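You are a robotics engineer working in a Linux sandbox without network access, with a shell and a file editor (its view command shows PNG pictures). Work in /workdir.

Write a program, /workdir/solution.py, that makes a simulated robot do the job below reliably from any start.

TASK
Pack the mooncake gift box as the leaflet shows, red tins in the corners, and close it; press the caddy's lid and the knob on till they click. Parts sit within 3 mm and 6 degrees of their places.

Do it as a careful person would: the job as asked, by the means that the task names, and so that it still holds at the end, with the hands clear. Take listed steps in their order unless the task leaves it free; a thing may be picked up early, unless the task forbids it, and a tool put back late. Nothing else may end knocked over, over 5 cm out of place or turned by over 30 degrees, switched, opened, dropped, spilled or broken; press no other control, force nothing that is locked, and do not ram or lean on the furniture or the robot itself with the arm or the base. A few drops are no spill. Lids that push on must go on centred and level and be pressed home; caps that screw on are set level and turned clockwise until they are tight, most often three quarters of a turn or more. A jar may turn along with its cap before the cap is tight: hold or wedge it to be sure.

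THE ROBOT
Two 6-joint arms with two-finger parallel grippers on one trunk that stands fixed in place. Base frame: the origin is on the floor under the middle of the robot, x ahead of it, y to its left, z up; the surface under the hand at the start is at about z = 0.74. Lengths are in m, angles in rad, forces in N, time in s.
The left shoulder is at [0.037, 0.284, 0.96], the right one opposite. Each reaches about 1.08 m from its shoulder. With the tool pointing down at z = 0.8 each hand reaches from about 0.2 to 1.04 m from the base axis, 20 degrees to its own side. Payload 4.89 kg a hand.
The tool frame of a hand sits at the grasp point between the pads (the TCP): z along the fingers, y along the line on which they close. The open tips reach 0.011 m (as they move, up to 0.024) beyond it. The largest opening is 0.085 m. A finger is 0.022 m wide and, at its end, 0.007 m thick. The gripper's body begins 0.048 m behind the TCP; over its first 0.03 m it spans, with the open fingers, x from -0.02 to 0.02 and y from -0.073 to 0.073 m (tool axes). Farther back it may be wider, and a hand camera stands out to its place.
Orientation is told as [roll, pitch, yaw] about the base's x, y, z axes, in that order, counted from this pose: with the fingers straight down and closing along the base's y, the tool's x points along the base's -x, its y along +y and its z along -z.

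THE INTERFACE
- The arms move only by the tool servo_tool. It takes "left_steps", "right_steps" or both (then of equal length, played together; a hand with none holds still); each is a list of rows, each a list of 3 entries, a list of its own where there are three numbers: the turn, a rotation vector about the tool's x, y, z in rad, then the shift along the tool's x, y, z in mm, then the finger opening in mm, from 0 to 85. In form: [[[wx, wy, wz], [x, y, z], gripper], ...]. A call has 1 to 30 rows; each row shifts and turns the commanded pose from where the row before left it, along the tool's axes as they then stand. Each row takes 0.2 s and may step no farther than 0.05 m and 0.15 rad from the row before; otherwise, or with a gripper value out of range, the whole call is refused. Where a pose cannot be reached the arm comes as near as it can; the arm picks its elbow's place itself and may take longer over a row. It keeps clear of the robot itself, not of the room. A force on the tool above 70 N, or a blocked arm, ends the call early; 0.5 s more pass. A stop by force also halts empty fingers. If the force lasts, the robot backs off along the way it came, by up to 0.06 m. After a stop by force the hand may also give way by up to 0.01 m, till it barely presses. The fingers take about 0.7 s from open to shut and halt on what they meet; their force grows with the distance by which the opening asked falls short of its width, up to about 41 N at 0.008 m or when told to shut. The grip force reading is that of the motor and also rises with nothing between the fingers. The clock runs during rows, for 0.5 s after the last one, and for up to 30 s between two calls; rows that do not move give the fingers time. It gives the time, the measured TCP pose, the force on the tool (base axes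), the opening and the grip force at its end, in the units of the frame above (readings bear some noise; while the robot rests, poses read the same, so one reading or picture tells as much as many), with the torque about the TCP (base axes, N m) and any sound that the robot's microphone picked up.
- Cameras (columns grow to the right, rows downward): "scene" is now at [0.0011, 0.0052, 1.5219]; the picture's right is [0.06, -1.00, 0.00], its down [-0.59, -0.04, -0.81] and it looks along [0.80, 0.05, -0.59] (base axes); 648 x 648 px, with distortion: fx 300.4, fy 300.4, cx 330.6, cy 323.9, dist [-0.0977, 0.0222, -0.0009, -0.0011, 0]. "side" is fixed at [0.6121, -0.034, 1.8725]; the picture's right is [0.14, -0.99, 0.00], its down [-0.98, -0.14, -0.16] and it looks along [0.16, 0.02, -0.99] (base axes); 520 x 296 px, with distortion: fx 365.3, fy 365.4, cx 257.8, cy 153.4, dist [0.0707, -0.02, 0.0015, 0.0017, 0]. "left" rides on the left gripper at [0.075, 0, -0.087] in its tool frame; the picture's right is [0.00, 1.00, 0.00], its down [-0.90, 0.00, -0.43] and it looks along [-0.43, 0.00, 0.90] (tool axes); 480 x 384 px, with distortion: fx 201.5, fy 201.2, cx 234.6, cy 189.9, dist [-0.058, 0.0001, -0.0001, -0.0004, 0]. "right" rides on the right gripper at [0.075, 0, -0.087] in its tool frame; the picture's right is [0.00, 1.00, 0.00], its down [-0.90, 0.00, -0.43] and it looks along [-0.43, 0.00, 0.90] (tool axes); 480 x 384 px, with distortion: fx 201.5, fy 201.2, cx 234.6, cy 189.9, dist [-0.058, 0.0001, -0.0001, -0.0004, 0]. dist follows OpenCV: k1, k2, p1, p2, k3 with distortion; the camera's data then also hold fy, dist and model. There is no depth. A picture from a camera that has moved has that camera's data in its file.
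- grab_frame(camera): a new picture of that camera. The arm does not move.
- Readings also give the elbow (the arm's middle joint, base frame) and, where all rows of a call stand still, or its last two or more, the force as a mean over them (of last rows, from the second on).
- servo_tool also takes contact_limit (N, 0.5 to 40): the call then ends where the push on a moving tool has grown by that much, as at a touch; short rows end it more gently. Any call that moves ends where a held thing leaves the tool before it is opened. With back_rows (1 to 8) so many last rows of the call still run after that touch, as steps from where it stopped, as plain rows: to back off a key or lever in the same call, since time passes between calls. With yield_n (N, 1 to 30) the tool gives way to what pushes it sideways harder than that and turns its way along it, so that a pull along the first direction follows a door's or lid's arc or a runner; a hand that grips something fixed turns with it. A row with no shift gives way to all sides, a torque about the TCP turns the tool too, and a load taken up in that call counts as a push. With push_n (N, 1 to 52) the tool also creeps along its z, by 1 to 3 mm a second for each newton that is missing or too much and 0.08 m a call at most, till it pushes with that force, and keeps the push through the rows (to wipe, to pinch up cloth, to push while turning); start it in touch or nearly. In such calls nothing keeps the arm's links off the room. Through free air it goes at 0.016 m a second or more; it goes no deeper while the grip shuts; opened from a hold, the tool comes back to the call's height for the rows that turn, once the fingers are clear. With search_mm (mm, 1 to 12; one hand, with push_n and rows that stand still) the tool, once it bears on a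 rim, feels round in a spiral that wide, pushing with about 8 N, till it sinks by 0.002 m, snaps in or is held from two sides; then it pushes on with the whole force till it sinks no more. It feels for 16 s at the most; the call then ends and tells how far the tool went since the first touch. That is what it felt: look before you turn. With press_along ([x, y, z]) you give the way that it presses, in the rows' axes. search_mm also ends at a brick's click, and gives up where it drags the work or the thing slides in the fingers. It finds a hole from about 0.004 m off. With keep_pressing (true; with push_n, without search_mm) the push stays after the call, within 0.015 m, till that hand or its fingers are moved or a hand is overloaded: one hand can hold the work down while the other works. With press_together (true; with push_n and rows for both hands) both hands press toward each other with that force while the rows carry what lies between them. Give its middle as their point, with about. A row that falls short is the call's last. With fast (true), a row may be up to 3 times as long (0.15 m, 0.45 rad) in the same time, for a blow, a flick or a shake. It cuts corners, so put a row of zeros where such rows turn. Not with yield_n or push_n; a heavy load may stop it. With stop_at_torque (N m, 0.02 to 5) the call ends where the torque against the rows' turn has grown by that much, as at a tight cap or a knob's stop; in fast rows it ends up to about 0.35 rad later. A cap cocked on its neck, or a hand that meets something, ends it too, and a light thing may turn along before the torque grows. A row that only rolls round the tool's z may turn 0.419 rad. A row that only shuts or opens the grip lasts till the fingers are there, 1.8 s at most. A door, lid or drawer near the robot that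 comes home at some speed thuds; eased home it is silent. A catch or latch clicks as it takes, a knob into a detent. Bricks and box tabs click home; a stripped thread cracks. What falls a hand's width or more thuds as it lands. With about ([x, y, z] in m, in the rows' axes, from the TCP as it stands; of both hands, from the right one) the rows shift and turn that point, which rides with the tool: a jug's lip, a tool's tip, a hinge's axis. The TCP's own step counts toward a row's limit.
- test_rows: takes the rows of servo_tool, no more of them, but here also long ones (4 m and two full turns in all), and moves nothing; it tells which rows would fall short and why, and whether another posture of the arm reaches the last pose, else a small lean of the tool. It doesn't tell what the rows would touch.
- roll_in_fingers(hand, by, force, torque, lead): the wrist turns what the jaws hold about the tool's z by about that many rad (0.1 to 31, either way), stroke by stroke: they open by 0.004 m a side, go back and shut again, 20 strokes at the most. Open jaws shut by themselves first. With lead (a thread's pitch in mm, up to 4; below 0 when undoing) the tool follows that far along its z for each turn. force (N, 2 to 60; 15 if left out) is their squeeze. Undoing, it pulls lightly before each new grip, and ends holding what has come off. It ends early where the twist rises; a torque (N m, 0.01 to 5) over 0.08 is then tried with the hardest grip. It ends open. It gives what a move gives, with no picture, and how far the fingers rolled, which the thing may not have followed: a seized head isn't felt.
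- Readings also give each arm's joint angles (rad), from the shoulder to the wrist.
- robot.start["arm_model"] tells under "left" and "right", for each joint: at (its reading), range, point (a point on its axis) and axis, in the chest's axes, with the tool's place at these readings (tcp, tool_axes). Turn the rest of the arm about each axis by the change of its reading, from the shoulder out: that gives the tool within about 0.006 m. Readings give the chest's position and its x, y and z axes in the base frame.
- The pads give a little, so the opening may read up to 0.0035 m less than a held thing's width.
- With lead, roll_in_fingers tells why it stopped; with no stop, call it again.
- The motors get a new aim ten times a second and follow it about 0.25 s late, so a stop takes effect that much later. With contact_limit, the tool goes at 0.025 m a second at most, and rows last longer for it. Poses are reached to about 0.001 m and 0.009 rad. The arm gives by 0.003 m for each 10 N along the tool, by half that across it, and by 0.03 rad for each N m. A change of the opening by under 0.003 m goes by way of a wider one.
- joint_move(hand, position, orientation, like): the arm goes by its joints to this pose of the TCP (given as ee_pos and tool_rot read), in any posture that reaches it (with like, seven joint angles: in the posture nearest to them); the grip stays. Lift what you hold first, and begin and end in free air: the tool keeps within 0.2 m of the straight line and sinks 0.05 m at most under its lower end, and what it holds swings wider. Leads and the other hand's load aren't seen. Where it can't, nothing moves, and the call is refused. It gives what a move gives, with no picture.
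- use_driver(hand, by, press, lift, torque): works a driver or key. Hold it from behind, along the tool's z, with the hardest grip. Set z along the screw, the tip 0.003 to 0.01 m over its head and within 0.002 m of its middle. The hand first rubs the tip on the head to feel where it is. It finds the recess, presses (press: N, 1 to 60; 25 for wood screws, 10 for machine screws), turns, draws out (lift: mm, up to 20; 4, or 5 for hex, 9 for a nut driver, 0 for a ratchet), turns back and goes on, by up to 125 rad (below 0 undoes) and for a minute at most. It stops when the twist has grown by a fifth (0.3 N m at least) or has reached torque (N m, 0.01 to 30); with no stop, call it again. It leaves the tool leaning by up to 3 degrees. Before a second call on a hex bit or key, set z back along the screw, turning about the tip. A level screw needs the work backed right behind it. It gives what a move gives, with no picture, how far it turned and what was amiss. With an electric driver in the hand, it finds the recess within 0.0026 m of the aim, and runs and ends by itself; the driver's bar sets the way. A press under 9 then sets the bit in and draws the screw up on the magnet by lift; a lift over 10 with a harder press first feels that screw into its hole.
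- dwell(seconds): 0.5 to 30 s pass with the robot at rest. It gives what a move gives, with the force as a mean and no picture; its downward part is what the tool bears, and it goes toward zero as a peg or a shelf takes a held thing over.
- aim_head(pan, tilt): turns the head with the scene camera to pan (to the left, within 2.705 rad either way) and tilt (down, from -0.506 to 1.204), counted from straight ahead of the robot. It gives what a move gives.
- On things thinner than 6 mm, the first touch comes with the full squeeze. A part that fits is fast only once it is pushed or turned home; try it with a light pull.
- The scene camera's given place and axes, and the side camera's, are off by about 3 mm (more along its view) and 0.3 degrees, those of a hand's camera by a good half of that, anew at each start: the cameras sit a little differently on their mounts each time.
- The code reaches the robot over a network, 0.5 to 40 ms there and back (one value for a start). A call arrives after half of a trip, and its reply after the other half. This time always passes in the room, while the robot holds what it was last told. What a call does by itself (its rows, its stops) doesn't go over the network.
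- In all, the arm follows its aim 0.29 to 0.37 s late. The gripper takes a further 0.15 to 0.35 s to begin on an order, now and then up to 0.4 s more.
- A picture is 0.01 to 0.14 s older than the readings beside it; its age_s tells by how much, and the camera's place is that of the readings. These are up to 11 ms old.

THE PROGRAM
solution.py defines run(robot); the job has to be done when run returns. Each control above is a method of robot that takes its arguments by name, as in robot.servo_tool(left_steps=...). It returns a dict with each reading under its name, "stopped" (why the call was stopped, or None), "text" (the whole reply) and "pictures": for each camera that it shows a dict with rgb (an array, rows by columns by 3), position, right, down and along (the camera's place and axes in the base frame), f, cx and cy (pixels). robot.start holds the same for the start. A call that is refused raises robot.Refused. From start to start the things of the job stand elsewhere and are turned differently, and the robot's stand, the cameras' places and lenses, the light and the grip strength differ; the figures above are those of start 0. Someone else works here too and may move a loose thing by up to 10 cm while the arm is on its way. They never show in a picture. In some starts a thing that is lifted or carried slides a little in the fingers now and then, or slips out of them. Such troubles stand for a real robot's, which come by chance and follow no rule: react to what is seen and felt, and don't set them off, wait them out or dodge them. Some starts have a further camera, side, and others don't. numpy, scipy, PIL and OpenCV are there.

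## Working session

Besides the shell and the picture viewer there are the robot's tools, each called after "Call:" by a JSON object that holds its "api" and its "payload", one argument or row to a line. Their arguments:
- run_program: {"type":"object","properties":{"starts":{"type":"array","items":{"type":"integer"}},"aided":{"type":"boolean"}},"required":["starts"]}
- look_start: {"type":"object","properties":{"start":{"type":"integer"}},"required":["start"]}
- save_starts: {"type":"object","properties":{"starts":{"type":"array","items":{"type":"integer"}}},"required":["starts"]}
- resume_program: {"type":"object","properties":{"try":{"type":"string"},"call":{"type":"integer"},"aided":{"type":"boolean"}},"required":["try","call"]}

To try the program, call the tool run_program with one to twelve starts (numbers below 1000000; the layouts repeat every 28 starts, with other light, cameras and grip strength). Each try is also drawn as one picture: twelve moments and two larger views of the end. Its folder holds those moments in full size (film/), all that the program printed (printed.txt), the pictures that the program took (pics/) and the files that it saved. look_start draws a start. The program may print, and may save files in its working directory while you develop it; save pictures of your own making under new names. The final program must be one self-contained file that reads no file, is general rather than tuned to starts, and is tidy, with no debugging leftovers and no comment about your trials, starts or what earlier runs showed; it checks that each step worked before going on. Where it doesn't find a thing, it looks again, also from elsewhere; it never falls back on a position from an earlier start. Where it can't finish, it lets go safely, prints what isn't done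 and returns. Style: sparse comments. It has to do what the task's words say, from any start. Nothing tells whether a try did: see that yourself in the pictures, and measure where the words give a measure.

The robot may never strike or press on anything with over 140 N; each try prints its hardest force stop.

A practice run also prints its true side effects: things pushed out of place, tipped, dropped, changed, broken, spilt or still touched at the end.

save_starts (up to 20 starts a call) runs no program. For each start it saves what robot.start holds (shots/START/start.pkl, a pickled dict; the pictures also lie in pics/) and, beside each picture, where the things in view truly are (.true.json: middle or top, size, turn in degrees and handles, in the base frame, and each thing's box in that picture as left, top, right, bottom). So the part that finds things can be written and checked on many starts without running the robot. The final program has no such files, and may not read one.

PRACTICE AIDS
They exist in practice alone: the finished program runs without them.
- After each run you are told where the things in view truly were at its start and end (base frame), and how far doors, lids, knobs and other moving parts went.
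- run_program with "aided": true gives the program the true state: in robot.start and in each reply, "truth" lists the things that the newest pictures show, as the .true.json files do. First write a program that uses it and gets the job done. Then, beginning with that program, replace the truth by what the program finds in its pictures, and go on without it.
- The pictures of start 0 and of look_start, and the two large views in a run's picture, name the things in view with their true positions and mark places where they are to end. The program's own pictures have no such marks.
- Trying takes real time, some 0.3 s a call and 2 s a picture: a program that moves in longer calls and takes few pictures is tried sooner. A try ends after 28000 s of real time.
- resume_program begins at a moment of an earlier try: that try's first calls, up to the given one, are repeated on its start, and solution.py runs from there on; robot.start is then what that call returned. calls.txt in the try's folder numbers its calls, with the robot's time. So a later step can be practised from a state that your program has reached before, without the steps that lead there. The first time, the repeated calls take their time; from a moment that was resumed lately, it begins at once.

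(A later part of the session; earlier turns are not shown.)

View /workdir/pics/m.png

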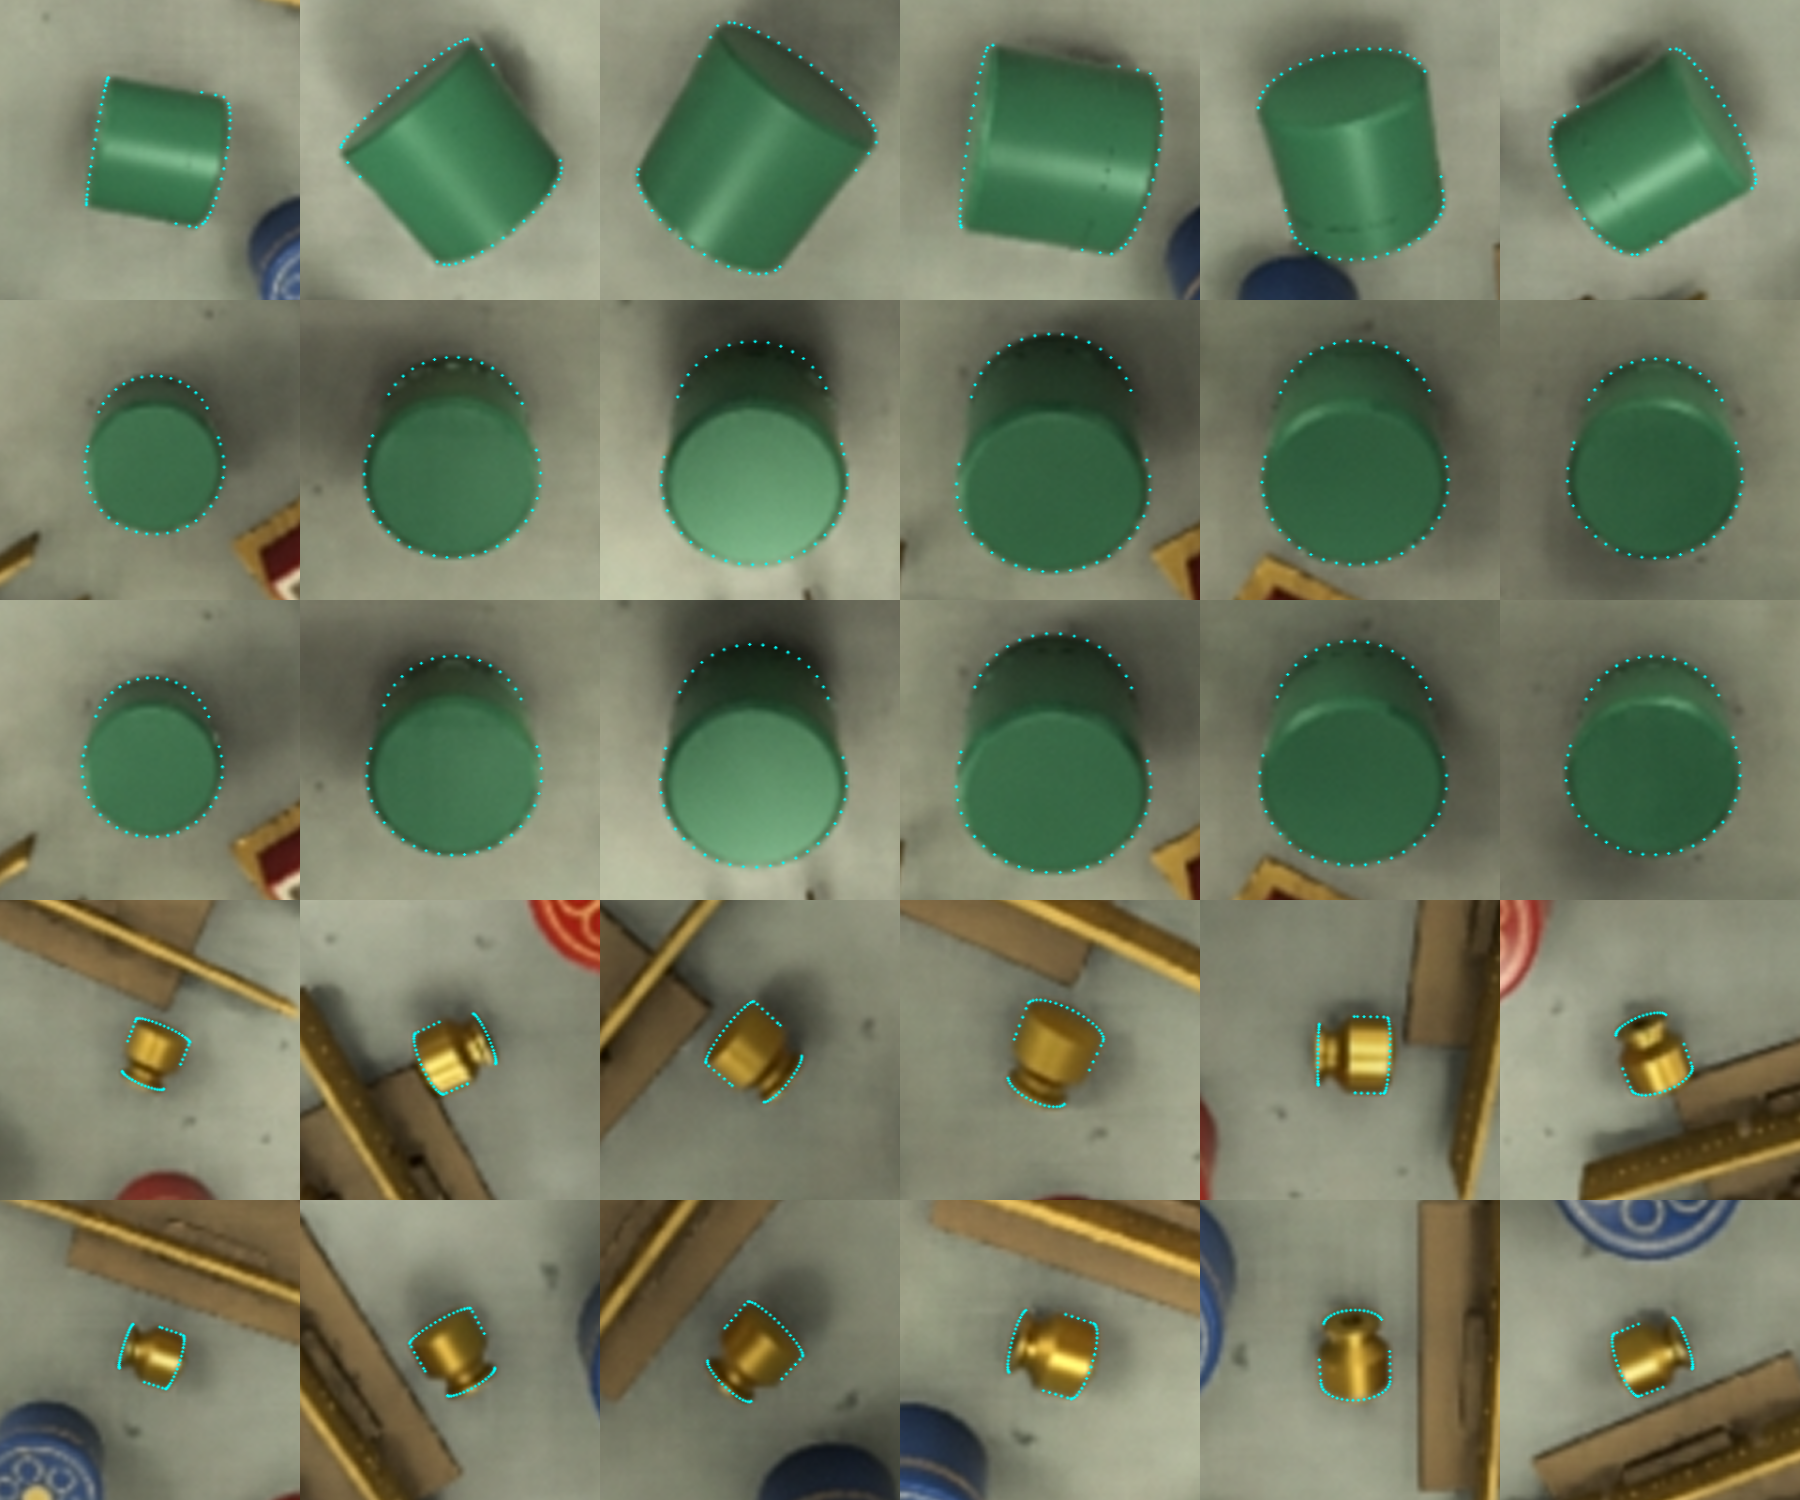

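```bash
cd /workdir && for f in runs/01[89]*/log.txt runs/02*/log.txt; do echo $(dirname $f | cut -c6-) $(awk '/ pick /{k=$3} /grip 41.4|grip 40.0|inhand/{if(k=="tea"||k=="cap"||k=="caddy"){ if ($2=="grip") printf "| %s %s ", k, $5; else printf "%s ", $NF}}' $f); done; grep -B6 "missed the closed" runs/024_start34/log.txt | cut -c1-150
```

```text
018_start0 | cap 49.1 49.1 49.1 | tea 49.2 49.2 49.2
018_start1 | cap 48.6 48.6 48.6 | tea 48.8 48.8 48.8
018_start5 | cap 49.0 49.0 49.0 | tea 48.9 48.9 48.9
018_start6 | cap 49.1 49.1 49.1 | tea 49.5 49.5 49.5
018_start7 | cap 49.1 49.1 49.1 | tea 49.2 49.2 49.2
018_start9 | cap 49.2 49.2 49.2 | tea 49.3 49.3 49.3
019_start10 | cap 49.7 49.7 49.7 | tea 49.8 49.8 49.8 | tea 49.4 | tea 49.5 | tea 49.2 | tea 48.9
019_start2 | cap 49.4 49.4 49.4 | tea 48.9 48.9 48.9 | tea 49.1
019_start4 | cap 49.7 49.7 49.7 | tea 49.3 49.3 49.3 | tea 50.1 50.1 | tea 49.5 49.5 49.5 | tea 49.7 | tea 49.6
019_start8 | cap 49.0 49.0 49.0 | tea 49.0 49.0 49.0 | tea 49.6 | tea 49.7 49.7 | tea 49.4 49.4 49.4 | tea 49.4 49.4 | tea 49.8 49.8 49.8 | tea 49.2 | tea 49.9 | tea 49.5
020_start28
020_start31 | cap 49.1 49.1 49.1 | tea 49.2 49.2 49.2
020_start35 | cap 49.0 49.0 49.0 | tea 49.2 49.2 49.2
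021_start29
021_start33
022_start30 | cap 49.3 49.3 49.3
022_start34 | cap 49.3 49.3 | cap 49.3 49.3 | cap 48.9 48.9 | cap 48.9 48.9 | cap 49.3 49.3 49.3
023_start34 | cap 49.2 49.2 49.2
024_start34 | cap 41.0 | cap 49.2 49.2 49.2 | tea 49.2 49.2 | tea 48.3 48.3
 267.0   DID put_down [700.0, 0.0, 784.0] lean 3.14
 294.4   FALLEN v042 tea near [700.0, 0.0, 784.0] ('at', [701.0, 0.2, 760.5], 'axis', [0.0, 0.0, 1.0])
 294.4 FLIPPED
 294.4  pick tea right tilt 1.0 cost 0.51 grip [-14.8, 0.0, 13.5] 49.4
 307.1    see v043 tea [701.1, 0.3] d [0.0, 0.0] dyaw 0.0 
 312.2    feel 4 asked -74.5 went [-0.3, -0.1, -68.4] True F [0.1, 0.7, 0.1] T [-0.07, -0.05, 0.01]
 313.7 SETBACK the fingers missed the closed caddy
```

```bash
cd /workdir && wc -l src/*.py && cat src/a_head.py src/b_vision.py
```

```text
   97 src/a_head.py
  288 src/b_vision.py
  209 src/b_world.py
   99 src/b_xfallen.py
  120 src/c_arm.py
  218 src/d_plan.py
  582 src/e_job.py
 1613 total
"""Packs the mooncake gift box: dividers, red tins, blue tins, tea caddy, lid."""
import contextlib
import copy
import functools
import itertools
from collections import namedtuple

import cv2
import numpy as np
from scipy.ndimage import gaussian_filter1d
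from scipy.optimize import linear_sum_assignment
from scipy.spatial.transform import Rotation

X, Y, Z = np.eye(3)
DOWN = np.diag([-1.0, 1.0, -1.0])
TABLE = 0.74

# Sizes of the parts; profiles are (radius, height), and heights count from each part's foot.
BOX_RIM, BOX_FLOOR, WALL, PITCH = 0.037, 0.007, 0.0886, 0.057
CARD = np.array([0.089, 0.0013, 0.028])
RACK_FLOOR = 0.005
TIN = [(0.0219, 0.0), (0.0239, 0.0015), (0.0248, 0.031), (0.0248, 0.0435), (0.024, 0.0441)]
TIN_DOT, TIN_BAND = (0.0055, 0.0442), (0.0248, 0.031)
CAP = [(0.0246, 0.0), (0.0246, 0.0105), (0.0233, 0.012)]
CADDY, CADDY_TOP, CAP_SEAT = [(0.024, 0.0), (0.024, 0.0306)], (0.0192, 0.040), 0.032
TEA = [(0.0235, 0.0), (0.024, 0.001), (0.0246, 0.032), (0.0246, 0.0425), (0.0233, 0.044)]
CAP_TOP = (0.0244, 0.043)
KNOB = [(0.0087, 0.0), (0.0108, 0.010), (0.0108, 0.0195)]
LID_HALF, LID_TOP, LID_DISC, LID_SEAT = 0.096, 0.0528, (0.0376, 0.054), 0.004


def turn(vector):
    return Rotation.from_rotvec(vector).as_matrix()


def rotvec(matrix):
    return Rotation.from_matrix(matrix).as_rotvec()


def heading(angle):
    return np.array([np.cos(angle), np.sin(angle), 0.0])


def wrap(angle, period=2 * np.pi):
    return (angle + period / 2) % period - period / 2


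def apart(a, b):
    return float(np.hypot(*(a[:2] - b[:2])))


class Pose(namedtuple("Pose", "p R")):
    @staticmethod
    def flat(p, yaw=0.0):
        c, s = np.cos(yaw), np.sin(yaw)
        return Pose(np.array(p, float), np.array([[c, -s, 0], [s, c, 0], [0, 0, 1]]))

    @staticmethod
    def tool(p, yaw=0.0, tilt=0.0, roll=0.0):
        return Pose(np.array(p, float), Rotation.from_euler("xyz", [roll, -tilt, yaw]).as_matrix() @ DOWN)

    @property
    def yaw(self):
        return float(np.arctan2(self.R[1, 0], self.R[0, 0]))

    @property
    def lean(self):
        return float(np.arccos(np.clip(self.R[2, 2], -1, 1)))

    @property
    def angles(self):
        """A tool's yaw, tilt and roll."""
        R = self.R @ DOWN
        return np.arctan2([R[1, 0], R[2, 0], R[2, 1]], [R[0, 0], np.hypot(R[0, 0], R[1, 0]), R[2, 2]])

    def __matmul__(self, other):
        return Pose(self.at(other.p), self.R @ other.R)

    def at(self, local):
        return np.asarray(local) @ self.R.T + self.p

    def local(self, point):
        return (point - self.p) @ self.R

    def inverse(self):
        return Pose(-self.p @ self.R, self.R.T)

    def shifted(self, by):
        return Pose(self.p + by, self.R)

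    def moved(self, twist):
        return Pose(self.p + twist[:3], turn(twist[3:]) @ self.R)


def tip_length(opening):
    """How far the fingertips reach beyond the TCP."""
    return 0.0242 - 0.05715 + np.sqrt(0.05715 ** 2 - (opening / 2 - 0.006) ** 2)


# ---------------------------------------------------------------- pictures

MIXES = {"red": (0.6, -1.6, 0.6), "blue": (-0.7, -0.3, 0.6), "green": (-1, 0.5, 0), "gold": (0.4, 0.6, -1),
         "brass": (0, 0.55, -1), "jade": (-1, 1.5, -0.5), "dark": (0, -1, 0)}


def sample(image, uv):
    grid = uv.reshape(-1, uv.shape[-2], 2).astype(np.float32)
    return cv2.remap(image, grid, None, cv2.INTER_CUBIC, borderMode=cv2.BORDER_REPLICATE).reshape(uv.shape[:-1])


def grey_of(picture):
    """Colour cast of a camera, taken from the grey table."""
    rgb = picture["rgb"][:200:2, ::2].reshape(-1, 3).astype(float)
    level = rgb.mean(1)
    bright = (level > 0.6 * np.percentile(level, 80)) & (rgb.max(1) < 250)
    grey = np.median(rgb[bright] / level[bright, None], axis=0)
    return grey / grey.mean()


def eye_of(picture):
    axes = np.array([picture["right"], picture["down"], picture["along"]], float).T
    return Pose(np.array(picture["position"], float), turn(rotvec(axes)))


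class View:
    """A hand camera's picture with its geometry and colour maps."""

    def __init__(self, picture, tool, lens, opening, grey):
        self.picture, self.tool, self.eye = picture, tool, tool @ lens
        rgb = (picture["rgb"] / grey).astype(np.float32)
        self.rgb = rgb / max(float(np.percentile(rgb[:220].max(2), 60)), 20.0)
        self.maps = {name: self.rgb @ np.array(mix, np.float32) for name, mix in MIXES.items()}
        self.masks = self.colour_masks()
        self.free = self.beside_gripper(opening)
        self.screens = []

    def beside_gripper(self, opening):
        free = np.ones(self.rgb.shape[:2], np.uint8)
        tip, half = tip_length(opening), opening / 2
        sections = [(0.013, half - 0.0015, half + 0.0095, tip + 0.002), (0.013, half - 0.0015, half + 0.016, tip - 0.034),
                    (0.021, half - 0.004, half + 0.027, tip - 0.040), (0.022, 0.0, 0.076, -0.046),
                    (0.024, 0.0, 0.076, -0.07)]
        for side, pair in itertools.product((1, -1), zip(sections, sections[1:])):
            corners = [(x, side * y, z) for w, y0, y1, z in pair for x in (-w, w) for y in (y0, y1)]
            hull = cv2.convexHull(self.project(self.tool.at(corners)).round().astype(np.int32))
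            cv2.fillConvexPoly(free, hull, 0)
        free[315:] = 0
        free[:3] = free[:, :3] = free[:, -3:] = 0
        return free

    def project(self, points):
        d = self.eye.local(points)
        depth = np.maximum(d[..., 2], 1e-3)
        x, y = np.clip(d[..., 0] / depth, -1.8, 1.8), np.clip(d[..., 1] / depth, -1.5, 1.5)
        k1, k2, p1, p2, k3 = self.picture["dist"]
        r2 = x * x + y * y
        k = 1 + r2 * (k1 + r2 * (k2 + r2 * k3))
        u = x * k + 2 * p1 * x * y + p2 * (r2 + 2 * x * x)
        v = y * k + 2 * p2 * x * y + p1 * (r2 + 2 * y * y)
        return np.stack([self.picture["f"] * u + self.picture["cx"], self.picture["fy"] * v + self.picture["cy"]], -1)

    def on_level(self, uv, z):
        p = self.picture
        matrix = np.array([[p["f"], 0, p["cx"]], [0, p["fy"], p["cy"]], [0, 0, 1.0]])
        xy = cv2.undistortPoints(np.array(uv, float).reshape(-1, 1, 2), matrix, np.array(p["dist"], float))[:, 0]
        rays = np.c_[xy, np.ones(len(xy))] @ self.eye.R.T
        return self.eye.p + rays * ((z - self.eye.p[2]) / np.minimum(rays[:, 2], -1e-3))[:, None]

    def sees(self, points):
        height, width = self.free.shape
        uv = self.project(points).round().astype(int)
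        free = self.free[np.clip(uv[..., 1], 0, height - 1), np.clip(uv[..., 0], 0, width - 1)] > 0
        if self.screens:
            rays = (self.eye.p - points) / np.linalg.norm(self.eye.p - points, axis=-1, keepdims=True)
            probes = points + np.multiply.outer(np.arange(0.003, 0.06, 0.003), rays)
            free &= np.min([thing.gaps(probes) for thing in self.screens], axis=(0, 1)) > 0.0005
        return free

    def pixel(self, points):
        """Metres per pixel at these points."""
        return self.eye.local(points)[..., 2] / self.picture["f"]

    def colour_masks(self):
        r, g, b = cv2.split(cv2.GaussianBlur(self.rgb, (0, 0), 0.7))
        return {"red": np.minimum(r - g, r - 2 * g + b) > 0.12 * r + 0.02,
                "blue": np.minimum(b - r, 1.5 * (b - g)) > 0.14 * b + 0.02,
                "green": (g - r > 0.16 * g + 0.02) & (g - b > 0.03 * g),
                "gold": (g - b > 0.25 * g + 0.02) & (r > 0.9 * g) & (g > 0.55 * r),
                "glare": self.picture["rgb"][..., :2].min(2) > 235}

    def share(self, colour, points):
        """Share of the visible points that show this colour."""
        uv = self.project(points[self.sees(points)]).round().astype(int)
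        return float(self.masks[colour][uv[:, 1], uv[:, 0]].mean()) if len(uv) else 0.0

    def cover(self, points):
        """The part of the picture that a body with these corners covers."""
        cover = np.zeros_like(self.free)
        if self.eye.local(points)[:, 2].min() > 0.02:
            cv2.fillConvexPoly(cover, cv2.convexHull(self.project(points).round().astype(np.int32)), 1)
        return cv2.dilate(cover, np.ones((7, 7), np.uint8))

    def without(self, bodies):
        view = copy.copy(self)
        for points in bodies:
            view.free = view.free * (1 - self.cover(points))
        return view

    def past(self, things):
        """The view without the points that lie behind these things."""
        view = copy.copy(self)
        view.screens = things
        return view

    def edges(self, colour, points, along, inward, reach):
        """Finds the colour's edge near each point: pixels, normals, offsets along them, and which were found."""
        uv = self.project(points)
        tangent = self.project(points + 1e-4 * along) - uv
        tangent /= np.linalg.norm(tangent, axis=1, keepdims=True) + 1e-12
        normal = tangent[:, ::-1] * [-1, 1]
        normal *= np.sign(np.sum((self.project(points + 1e-4 * inward) - uv) * normal, 1))[:, None]
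        steps = np.arange(-reach - 2, reach + 2.01, 0.25)
        line = uv[:, None] + steps[:, None] * normal[:, None]
        profile = sum(sample(self.maps[colour], line + side * tangent[:, None]) for side in (-0.8, 0, 0.8)) / 3
        slope = 4 * gaussian_filter1d(profile, 2.0, axis=1, order=1)
        before, here, after = slope[:, 7:-9], slope[:, 8:-8], slope[:, 9:-7]
        peaks = np.where((here >= before) & (here > after), here, 0)
        best = np.arange(len(uv)), np.argmax(peaks * np.exp(-0.5 * (steps[8:-8] / reach) ** 2), 1)
        bend = np.minimum(before[best] - 2 * here[best] + after[best], -1e-9)
        offset = steps[8:-8][best[1]] + 0.125 * np.clip((before[best] - after[best]) / bend, -2, 2)
        return uv, normal, offset, peaks[best] > 0.025


# ---------------------------------------------------------------- outlines
# An outline gives, for an eye in the part's frame, its edges as (colour, points, along, inward).

def circle(radius, z, count=40):
    angles = (np.arange(count) + 0.5) * 2 * np.pi / count
    out = np.c_[np.cos(angles), np.sin(angles), np.zeros(count)]
    return radius * out + z * Z, np.cross(Z, out), out


def lathe(colour, profile, eye, cut_top=False):
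    """Silhouette of a convex turned body; with cut_top its colour ends at the top rim's near side."""
    normals = [(0, -1)] + [(z1 - z0, r0 - r1) for (r0, z0), (r1, z1) in zip(profile, profile[1:])] + [(0, 1)]
    middle = (profile[0][1] + profile[-1][1]) / 2 * Z
    parts = []
    for k, (radius, z) in enumerate(profile):
        points, along, out = circle(radius, z)
        below, above = (np.sum((eye - points) * (a * out + b * Z), 1) > 0 for a, b in normals[k:k + 2])
        if cut_top and k == len(profile) - 1:
            parts.append((points[below], along[below], np.tile(-Z, (below.sum(), 1))))
        else:
            keep = below != above
            parts.append((points[keep], along[keep], middle - points[keep]))
    distance = np.hypot(*eye[:2])
    for (r0, z0), (r1, z1) in zip(profile, profile[1:]):
        if r0 == r1 and distance > 1.2 * r0:
            slant = distance / np.linalg.norm(eye - middle)
            count = max(1, int((z1 - z0) * slant / r0 * 6))
            for side in (1, -1):
                out = heading(np.arctan2(eye[1], eye[0]) + side * np.arccos(r0 / distance))
                points = r0 * out + np.outer(z0 + (z1 - z0) * (np.arange(count) + 0.5) / count, Z)
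                parts.append((points, np.tile(Z, (count, 1)), np.tile(-out, (count, 1))))
    return (colour, *map(np.vstack, zip(*parts)))


def block(colour, half, eye, spacing):
    """Silhouette of a block that stands on the origin."""
    middle, parts = half[2] * Z, []
    for k, a, b in itertools.product(range(3), (1, -1), (1, -1)):
        along, first, second = np.roll(np.eye(3), -k, axis=0)
        centre = middle + half * (a * first + b * second)
        if ((eye - centre) @ (a * first) > 0) != ((eye - centre) @ (b * second) > 0):
            count = max(3, int(2 * half[k] / spacing))
            points = centre + np.outer(np.linspace(-1, 1, count) * max(half[k] - 0.004, 0), along)
            parts.append((points, np.tile(along, (count, 1)), middle - points))
    return (colour, *map(np.vstack, zip(*parts)))


def square(half, z, places):
    out = np.repeat([X, Y, -X, -Y], len(places), axis=0)
    along = np.cross(Z, out)
    return half * out + np.tile(places, 4)[:, None] * along + z * Z, along, out


def box_outline(eye):
    places = np.r_[np.linspace(-0.083, -0.036, 8), np.linspace(-0.021, 0.021, 7), np.linspace(0.036, 0.083, 8)]
    liner, along, out = square(0.0901, 0.0366, places)
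    wall, flange = square(0.0917, 0.038, places)[0], square(0.1, 0.0, places)[0]
    behind, facing = out @ eye < 0.07, out @ eye > 0.115
    return [("dark", liner, along, out), ("dark", wall[behind], along[behind], -out[behind]),
            ("gold", flange[facing], along[facing], -out[facing])]


def lid_outline(eye):
    points, along, out = circle(*LID_DISC)
    return [("red", points, along, out), block("red", np.array([LID_HALF, LID_HALF, LID_TOP / 2]), eye, 0.008)]


def caddy_outline(eye):
    points, along, out = circle(*CADDY_TOP)
    top = [("gold", points, along, -out)]
    return top + [lathe("green", CADDY, eye, cut_top=True)] if np.hypot(*eye[:2]) > 0.4 * eye[2] else top


def card_outline(eye):
    return [block("gold", CARD * [1, 1, 0.5], eye, 0.006)]


def dot_outline(colour):
    points, along, out = circle(*TIN_DOT, count=16)
    return lambda eye: [(colour, points, along, out)] if eye[2] - TIN_DOT[1] > 0.2 * np.linalg.norm(eye) else []


def cap_top_outline(eye):
    points, along, out = circle(*CAP_TOP)
    return [("jade", points, along, -out)]


def tin_outline(colour):
    dot = dot_outline(colour)
    return lambda eye: [lathe(colour, TIN, eye)] + dot(eye)


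def turned(colour, profile):
    return lambda eye: [lathe(colour, profile, eye)]


ANY_WAY = np.eye(6)
SLIDE, SLIDE_TURN, SHIFT = ANY_WAY[[0, 1]], ANY_WAY[[0, 1, 5]], ANY_WAY[:3]

Fit = namedtuple("Fit", "pose support seen")


def measure(view, outline, pose, reach):
    """Edge offsets of an outline in one view, and the share of the outline that is in sight."""
    found, total = [], 0
    for colour, points, along, inward in outline(pose.local(view.eye.p)):
        total += len(points)
        points = pose.at(points)
        keep = view.sees(points)
        if keep.any():
            found.append((points[keep], *view.edges(colour, points[keep], along[keep] @ pose.R.T,
                                                    inward[keep] @ pose.R.T, reach)))
    if not found:
        return None
    found = [np.concatenate(column) for column in zip(*found)]
    return (*found, len(found[0]) / total)


def robust_solve(jacobian, offset, scale, stiffness):
    step, weight = np.zeros(jacobian.shape[1]), 1 / (1 + (offset / (3 * scale)) ** 2)
    for _ in range(6):
        step = np.linalg.solve(jacobian.T * weight @ jacobian + np.diag(stiffness), jacobian.T * weight @ offset)
        weight = 1 / (1 + ((offset - jacobian @ step) / scale) ** 2) ** 2
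    return step


def fit(views, outline, pose, ways, reaches=(7, 4, 2.5, 2), free_mount=False):
    """Moves a pose in the given ways (twists), and maybe the camera's mount, till the outline lies on the edges."""
    support = seen = 0.0
    stiffness = [3.0 if way[3:].any() else 2e3 for way in ways] + free_mount * [2e3] * 6
    for reach in reaches:
        rows, offsets, hits, shares = [], [], [], []
        for view in views:
            found = measure(view, outline, pose, reach)
            if found:
                points, uv, normal, offset, hit, share = found
                shifts = [way[:3] + np.cross(way[3:], points - pose.p) for way in ways]
                if free_mount:
                    shifts += [-axis for axis in view.eye.R.T]
                    shifts += [np.cross(points - view.eye.p, axis) for axis in view.eye.R.T]
                rows.append(np.stack([np.sum((view.project(points + 1e-5 * s) - uv) * normal, 1) / 1e-5
                                      for s in shifts], 1))
                offsets.append(offset), hits.append(hit), shares.append(share)
        if not rows or np.concatenate(hits).sum() < 8:
            return Fit(pose, 0.0, 0.0)
        jacobian, offset, hit = np.vstack(rows), np.concatenate(offsets), np.concatenate(hits)
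        step = robust_solve(jacobian[hit], offset[hit], max(0.9, reach / 2.5), stiffness)
        pose = pose.moved(step[:len(ways)] @ ways)
        for view in views if free_mount else []:
            view.eye = view.eye @ Pose(step[-6:-3], turn(step[-3:]))
        support, seen = float(np.mean(hit & (abs(offset - jacobian @ step) < 1.0))), max(shares)
    return Fit(pose, support, seen)
```

```bash
cd /workdir && cat src/b_world.py src/b_xfallen.py
```

```text
# ---------------------------------------------------------------- finding things

# The footprint is a rectangle (half) grown by a radius; the patch is a radius and a height that show the colour.
Kind = namedtuple("Kind", "count colour outline half radius height patch")
KINDS = {
    "lid": Kind(1, "red", lid_outline, (LID_HALF, LID_HALF), 0.0, 0.0525, (0.07, LID_TOP)),
    "box": Kind(1, "red", box_outline, (0.1, 0.1), 0.0, 0.038, (None, BOX_RIM)),
    "red": Kind(4, "red", tin_outline("red"), (0, 0), 0.025, 0.044, (0.015, 0.022)),
    "blue": Kind(4, "blue", tin_outline("blue"), (0, 0), 0.025, 0.044, (0.015, 0.022)),
    "card": Kind(4, "gold", card_outline, CARD[:2], 0.0, 0.028, (None, 0.014)),
    "caddy": Kind(1, "gold", caddy_outline, (0, 0), 0.0245, 0.040, (0.013, 0.040)),
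    "tea": Kind(0, "green", turned("green", TEA), (0, 0), 0.025, 0.044, (0.015, 0.022)),
    "cap": Kind(1, "green", turned("green", CAP), (0, 0), 0.025, 0.012, (0.017, 0.006)),
    "rack": Kind(0, None, None, (0.045, 0.075), 0.0, 0.008, None),
    "knob": Kind(1, "gold", turned("brass", KNOB), (0, 0), 0.011, 0.021, (0.006, 0.014)),
}
SYMMETRY = {"lid": np.pi / 2, "box": np.pi / 2, "card": np.pi}
GRID = 0.003


def foot_of(kind):
    return TABLE + (RACK_FLOOR if kind == "card" else 0.0)


def outside(kind, local):
    """Signed distance of points from a kind's footprint."""
    over = np.abs(local[..., :2]) - KINDS[kind].half
    return np.linalg.norm(np.maximum(over, 0), axis=-1) + np.minimum(over.max(-1), 0) - KINDS[kind].radius


def pattern(kind, yaw, widened=0.0):
    """What a kind looks like from above: positive on its colour, negative beside it."""
    size = int((np.hypot(*KINDS[kind].half) + KINDS[kind].radius + 0.02) / GRID)
    cells = np.moveaxis(np.mgrid[-size:size + 1, -size:size + 1], 0, -1) * GRID
    d = outside(kind, np.maximum(abs(cells @ turn(yaw * Z)[:2, :2]) - [0, widened], 0))
    if kind == "box":
        plus, minus = abs(d + 0.006) < 0.004, (abs(d + 0.02) < 0.005) | (abs(d - 0.012) < 0.003)
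    else:
        plus, minus = d < (-0.006 if kind == "caddy" else 0.002), abs(d - 0.012) < 0.005
    return (plus / plus.sum() - minus / minus.sum()).astype(np.float32)


def seeds(view, kind, taken):
    """Poses on the table at which the picture looks most like this kind."""
    spec = KINDS[kind]
    foot = foot_of(kind)
    xs = np.arange(0.5, 1.22, GRID)
    ys = view.eye.p[1] + np.arange(-0.45, 0.45, GRID)
    cells = np.stack(np.meshgrid(xs, ys, [foot + spec.patch[1]], indexing="ij"), -1)[:, :, 0]
    if kind in ("box", "card"):
        image = np.clip(view.rgb @ np.float32([8, -16, 8]) if kind == "box" else 2 * view.maps["gold"], 0, 1)
    else:
        image = view.masks[spec.colour]
    ground = sample(cv2.GaussianBlur((image * (view.free > taken)).astype(np.float32), (0, 0), 0.8), view.project(cells))
    yaws = np.arange(0, SYMMETRY.get(kind, 0.01), 0.05 if kind == "card" else 0.09)
    scores = np.array([cv2.filter2D(ground, -1, pattern(kind, yaw), borderType=cv2.BORDER_CONSTANT) for yaw in yaws])
    best = scores.max(0)
    peaks = np.argwhere((best == cv2.dilate(best, np.ones((11, 11)))) & (best > 0.12))
    peaks = sorted(peaks.tolist(), key=lambda ij: -best[tuple(ij)])[:spec.count + 5]
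    return [Pose.flat([xs[i], ys[j], foot], yaws[scores[:, i, j].argmax()]) for i, j in peaks]


def patch(kind):
    radius, z = KINDS[kind].patch
    if kind == "box":
        return square(0.088, z, np.linspace(-0.07, 0.07, 12))[0]
    if kind == "card":
        return np.outer(np.linspace(-0.084, 0.084, 30), X) + z * Z
    return circle(radius, z)[0]


def shows(view, kind, pose):
    """Share of a kind's patch that has the right colour at this pose."""
    share = view.share(KINDS[kind].colour, pose.at(patch(kind)))
    return 1 - share if kind == "box" else share


def slid_to_ends(view, pose):
    """Slides a divider along itself to where its colour ends on both sides."""
    slides = np.arange(-0.03, 0.0301, 0.002)
    places = np.outer([1, -1], CARD[0] + np.array([-0.007, -0.003, 0.003, 0.007]))
    heights = np.where(pose.local(view.eye.p)[0] * np.array([1, -1]) < CARD[0], 0.026, 0.004)
    points = pose.at((slides[:, None, None] + places)[..., None] * X + heights[:, None, None] * Z)
    gold = sample(view.maps["gold"], view.project(points)) @ [1, 1, -1, -1] * view.sees(points).all(-1)
    return pose @ Pose.flat(slides[np.argmax(gold.sum(1) - abs(slides))] * X)


def locate(view, kind, guess, in_sight=0.45):
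    """Fits a standing thing near the guess; None unless the picture bears it out."""
    ways = SLIDE_TURN if kind in SYMMETRY else SLIDE
    if kind == "card":
        guess = slid_to_ends(view, fit([view], card_outline, guess, ways, (5, 3)).pose)
    found = fit([view], KINDS[kind].outline, guess, ways)
    if found.support > 0.6 and found.seen > in_sight and shows(view, kind, found.pose) > 0.55:
        return found


def notches(view, pose):
    """How much darker a divider's top edge is where slots would open."""
    places = np.outer([1, -1], PITCH / 2 + np.array([-0.011, -0.008, -0.0008, 0.0008, 0.008, 0.011]))
    points = pose.at(places[..., None] * X + CARD[2] * Z)
    light = sample(view.rgb[..., 0], view.project(points))[view.sees(points).all(1)]
    return [1 - row[2:4].mean() / row[[0, 1, 4, 5]].mean() for row in light]


def corners(kind, pose, base=0.0):
    spec = KINDS[kind]
    ring = circle(1.0, 0.0, 12)[0]
    ring = spec.radius * ring + np.sign(ring) * [*spec.half, 0]
    return pose.at(np.vstack([ring + base * Z, ring + spec.height * Z]))


def sits(view, kind, seat):
    """Where a packed part is seen to sit; None unless it is in its place."""
    if kind == "card":
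        edge = seat.at(np.outer(np.linspace(-0.08, 0.08, 40), X) + CARD[2] * Z)
        return seat if view.share("gold", edge) > 0.8 else None
    found = fit([view], cap_top_outline if kind == "tea" else dot_outline(kind), seat, SLIDE, (5, 3, 2))
    pose = found.pose
    top = pose.at(circle(0.019, KINDS[kind].height)[0])
    if found.support > 0.65 and found.seen > 0.6 and apart(pose.p, seat.p) < 0.006 and view.share(KINDS[kind].colour, top) > 0.3:
        return pose


class Thing:
    def __init__(self, kind, pose):
        self.kind, self.pose = kind, pose
        self.top = corners(kind, pose)[:, 2].max()

    @property
    def stands(self):
        """Whether it stands upright on the table, or in the rack."""
        return self.pose.lean < 0.01 and bool(abs(self.pose.p[2] - foot_of(self.kind)) < 0.001)

    def distance(self, points):
        return outside(self.kind, self.pose.local(points))

    def gaps(self, points):
        """Distances of the points from it; those that are too high to touch it count as far."""
        distances = self.distance(points)
        if self.kind == "box":
            distances = np.where(points[..., 2] < TABLE + 0.005, distances, abs(distances + 0.1 - WALL) - 0.0032)
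        return np.where(points[..., 2] < self.top + 0.0015, distances, 1.0)


class Table:
    """The things that stand loose on the table."""

    def __init__(self):
        self.things = []
        self.counts = {kind: spec.count for kind, spec in KINDS.items()}

    def all(self, *kinds):
        return [thing for thing in self.things if thing.kind in kinds]

    def add(self, thing):
        self.things.append(thing)
        self.counts[thing.kind] += 1

    def remove(self, thing):
        self.things.remove(thing)
        self.counts[thing.kind] -= 1

    def missing(self):
        return [kind for kind, count in self.counts.items() if len(self.all(kind)) < count]

    def covered(self, view, but=None):
        covers = [view.cover(corners(t.kind, t.pose)) for t in self.things if t is not but and t.kind != "rack"]
        return np.max(covers + [0 * view.free], axis=0)

    def recognise(self, views):
        """Fills in the missing things with the candidates that the views agree on best."""
        for kind in self.missing():
            found = []
            for view in views:
                for guess in seeds(view, kind, self.covered(view)):
                    if shows(view, kind, guess) > 0.3 and all(apart(guess.p, pose.p) > 0.006 for pose in found):
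                        found += [sighting.pose for sighting in [locate(view, kind, guess)] if sighting]
            scores = []
            for pose in found:
                sightings = [(view, locate(view, kind, pose)) for view in views if view.sees(pose.p)]
                scores.append(sum((s.support - 0.5) * s.seen / (1 + (apart(s.pose.p, pose.p) / 0.005) ** 2)
                                  for view, s in sightings if s))
            room = 0.02 if kind == "card" else 0.7 * (KINDS[kind].radius + min(KINDS[kind].half))
            for pose in (found[k] for k in np.argsort(scores)[::-1]):
                if kind in self.missing() and all(t.distance(pose.p) > room for t in self.things if t.kind != "rack"):
                    self.things.append(Thing(kind, pose))

    def update(self, view, wanted, packed):
        """Measures the things nearby anew, and forgets those that are not where they were."""
        view = view.without([corners(thing.kind, thing.pose, BOX_RIM - BOX_FLOOR) for thing in packed if thing.kind != "card"])
        for thing in list(self.things):
            if thing.kind == "rack" or not thing.stands or (apart(view.eye.p, thing.pose.p) > 0.25 and thing is not wanted):
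                continue
            found = locate(view, thing.kind, thing.pose, 0.25 if thing is wanted else 0.45)
            if found and (found.support > 0.75 or thing is wanted):
                thing.pose = found.pose
            elif thing is wanted or (not found and self.gone(view, thing)):
                self.things.remove(thing)
        self.recognise([view])

    def gone(self, view, thing):
        points = thing.pose.at(patch(thing.kind))
        overhead = apart(view.eye.p, thing.pose.p) < 0.4 * (view.eye.p[2] - thing.top)
        if overhead or not view.sees(points).all() or sample(self.covered(view, thing), view.project(points)[None]).any():
            return False
        return shows(view, thing.kind, thing.pose) + view.share("glare", points) < 0.15


# ---------------------------------------------------------------- parts that have fallen

def middle_of(kind, pose):
    return pose.at(KINDS[kind].height / 2 * Z)


def lying(kind, middle, yaw, lean):
    """A part's pose with its middle here; a divider leans sideways, other parts toward the yaw."""
    axes = turn(yaw * Z) @ turn(lean * (X if kind == "card" else Y))
    return Pose(middle - KINDS[kind].height / 2 * axes[:, 2], axes)


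def flipped(kind, pose):
    return pose @ Pose(KINDS[kind].height * Z, turn(np.pi * Y))


def come_to_rest(kind, pose):
    """The pose, set upright and on the table, in the rack or in the box where it very nearly is."""
    upright = flipped(kind, pose) if kind == "card" and pose.lean > np.pi / 2 else pose
    foot = upright.at(KINDS[kind].height * Z) - KINDS[kind].height * Z
    level = min([foot_of(kind)] + [TABLE + BOX_FLOOR] * (kind != "card"), key=lambda level: abs(foot[2] - level))
    if abs(foot[2] - level) < 0.003 and upright.lean < (0.25 if KINDS[kind].radius else 0.1):
        return Pose.flat([*foot[:2], level], upright.yaw)
    if KINDS[kind].radius:
        return lying(kind, middle_of(kind, pose), np.arctan2(pose.R[1, 2], pose.R[0, 2]), pose.lean * (pose.lean > 0.06))
    return pose


def strays(views, kind, known, near, span):
    """Spots, as (middle, yaw), that the views show in a kind's colour and that no known thing explains."""
    spec = KINDS[kind]
    steps, levels = np.arange(-span, span, GRID), TABLE + np.arange(0.003, 0.085, 0.01)
    xs, ys = near[0] + steps[abs(near[0] + steps - 0.86) < 0.33], near[1] + steps
    cells = np.stack(np.meshgrid(levels, xs, ys, indexing="ij"), -1)[..., [1, 2, 0]]
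    coloured, seen = 0.0, 0.5
    for view in views:
        alike = [corners(t.kind, t.pose) for t in known if KINDS[t.kind].colour == spec.colour and t.kind != "box"]
        free, uv = view.without(alike).free.astype(np.float32), view.project(cells)
        coloured, seen = coloured + sample(free * view.masks[spec.colour], uv), seen + sample(free, uv)
    yaws = np.arange(0, SYMMETRY.get(kind, 0.01), 0.08)
    filters = [pattern(kind, yaw, CARD[2] / 2 if kind == "card" else 0.0) for yaw in yaws]
    scores = np.array([[cv2.filter2D(level, -1, mask, borderType=cv2.BORDER_CONSTANT) for level in coloured / seen]
                       for mask in filters])
    best = scores.max((0, 1))
    peaks = np.argwhere((best == cv2.dilate(best, np.ones((9, 9)))) & (best > 0.12)).tolist()
    spots = []
    for i, j in sorted(peaks, key=lambda ij: -best[tuple(ij)])[:3]:
        yaw, level = np.unravel_index(scores[..., i, j].argmax(), scores.shape[:2])
        spots.append((cells[level, i, j], yaws[yaw]))
    return spots


def guesses(kind, middle, yaw):
    if kind == "lid":
        return [lying(kind, np.r_[middle[:2], TABLE + height], yaw, 0.0) for height in (0.03, 0.045, 0.06, 0.075)]
    if kind == "card":
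        return [lying(kind, middle, yaw, lean) for lean in (-0.8, 0.0, 0.8, np.pi / 2)]
    counts = {0.0: 1, 0.7: 4, np.pi / 2: 8, np.pi: 1}
    return [lying(kind, middle, 2 * np.pi * k / count, lean) for lean, count in counts.items() for k in range(count)]


def marks(views, kind, pose):
    """How clearly the marks show that tell a part's top from its foot: a tin's band and dot, a divider's slots."""
    values = []
    for view in views:
        if kind == "card":
            points = np.array([[x * PITCH / 2, 0, z] for x in (-1, 1) for z in (0.018, 0.021, 0.024, 0.027)])
        else:
            eye, (band, _, out) = pose.local(view.eye.p), circle(*TIN_BAND)
            facing = np.sum((eye - band) * out, 1) > 0.25 * np.linalg.norm(eye)
            points = np.vstack([band[facing], circle(0.003, TIN_DOT[1], 10 * int(eye[2] > 0.1))[0]])
        points = pose.at(points)[view.sees(pose.at(points))]
        if len(points):
            values += list(sample(view.maps[KINDS[kind].colour], view.project(points)[None])[0])
    return -np.mean(values) if values else -np.inf


def find_fallen(views, kind, known, near):
    """Pose of a part that may lie anyhow near a point, with its marks on top; None if the views don't show it."""
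    outline, found = KINDS[kind].outline, []
    for middle, yaw in strays(views, kind, known, near, 0.24):
        screens = [thing for thing in known if thing.kind != "rack" and thing.distance(middle) < 0.07]
        screened = [view.past(screens) for view in views]
        for guess in guesses(kind, middle, yaw):
            pose = fit(views, outline, guess, ANY_WAY, (10, 10, 10, 7)).pose
            if np.mean([shows(view, kind, pose) for view in views]) < 0.25:
                continue
            pose, support, seen = fit(screened, outline, pose, ANY_WAY, (7, 5, 4, 2.5, 2))
            own = all(np.linalg.norm(middle_of(kind, pose) - middle_of(kind, t.pose)) > 0.012 for t in known if t.kind == kind)
            if own and corners(kind, pose)[:, 2].min() > TABLE - 0.008 and np.mean([shows(v, kind, pose) for v in views]) > 0.4:
                found.append((support * min(seen + 0.3, 1), pose))
    score, pose = max(found, key=lambda pair: pair[0], default=(0, None))
    if score < 0.5:
        return None
    if kind in ("card", "red", "blue"):
        pose = max(pose, flipped(kind, pose), key=lambda pose: marks(views, kind, pose))
    return pose
```

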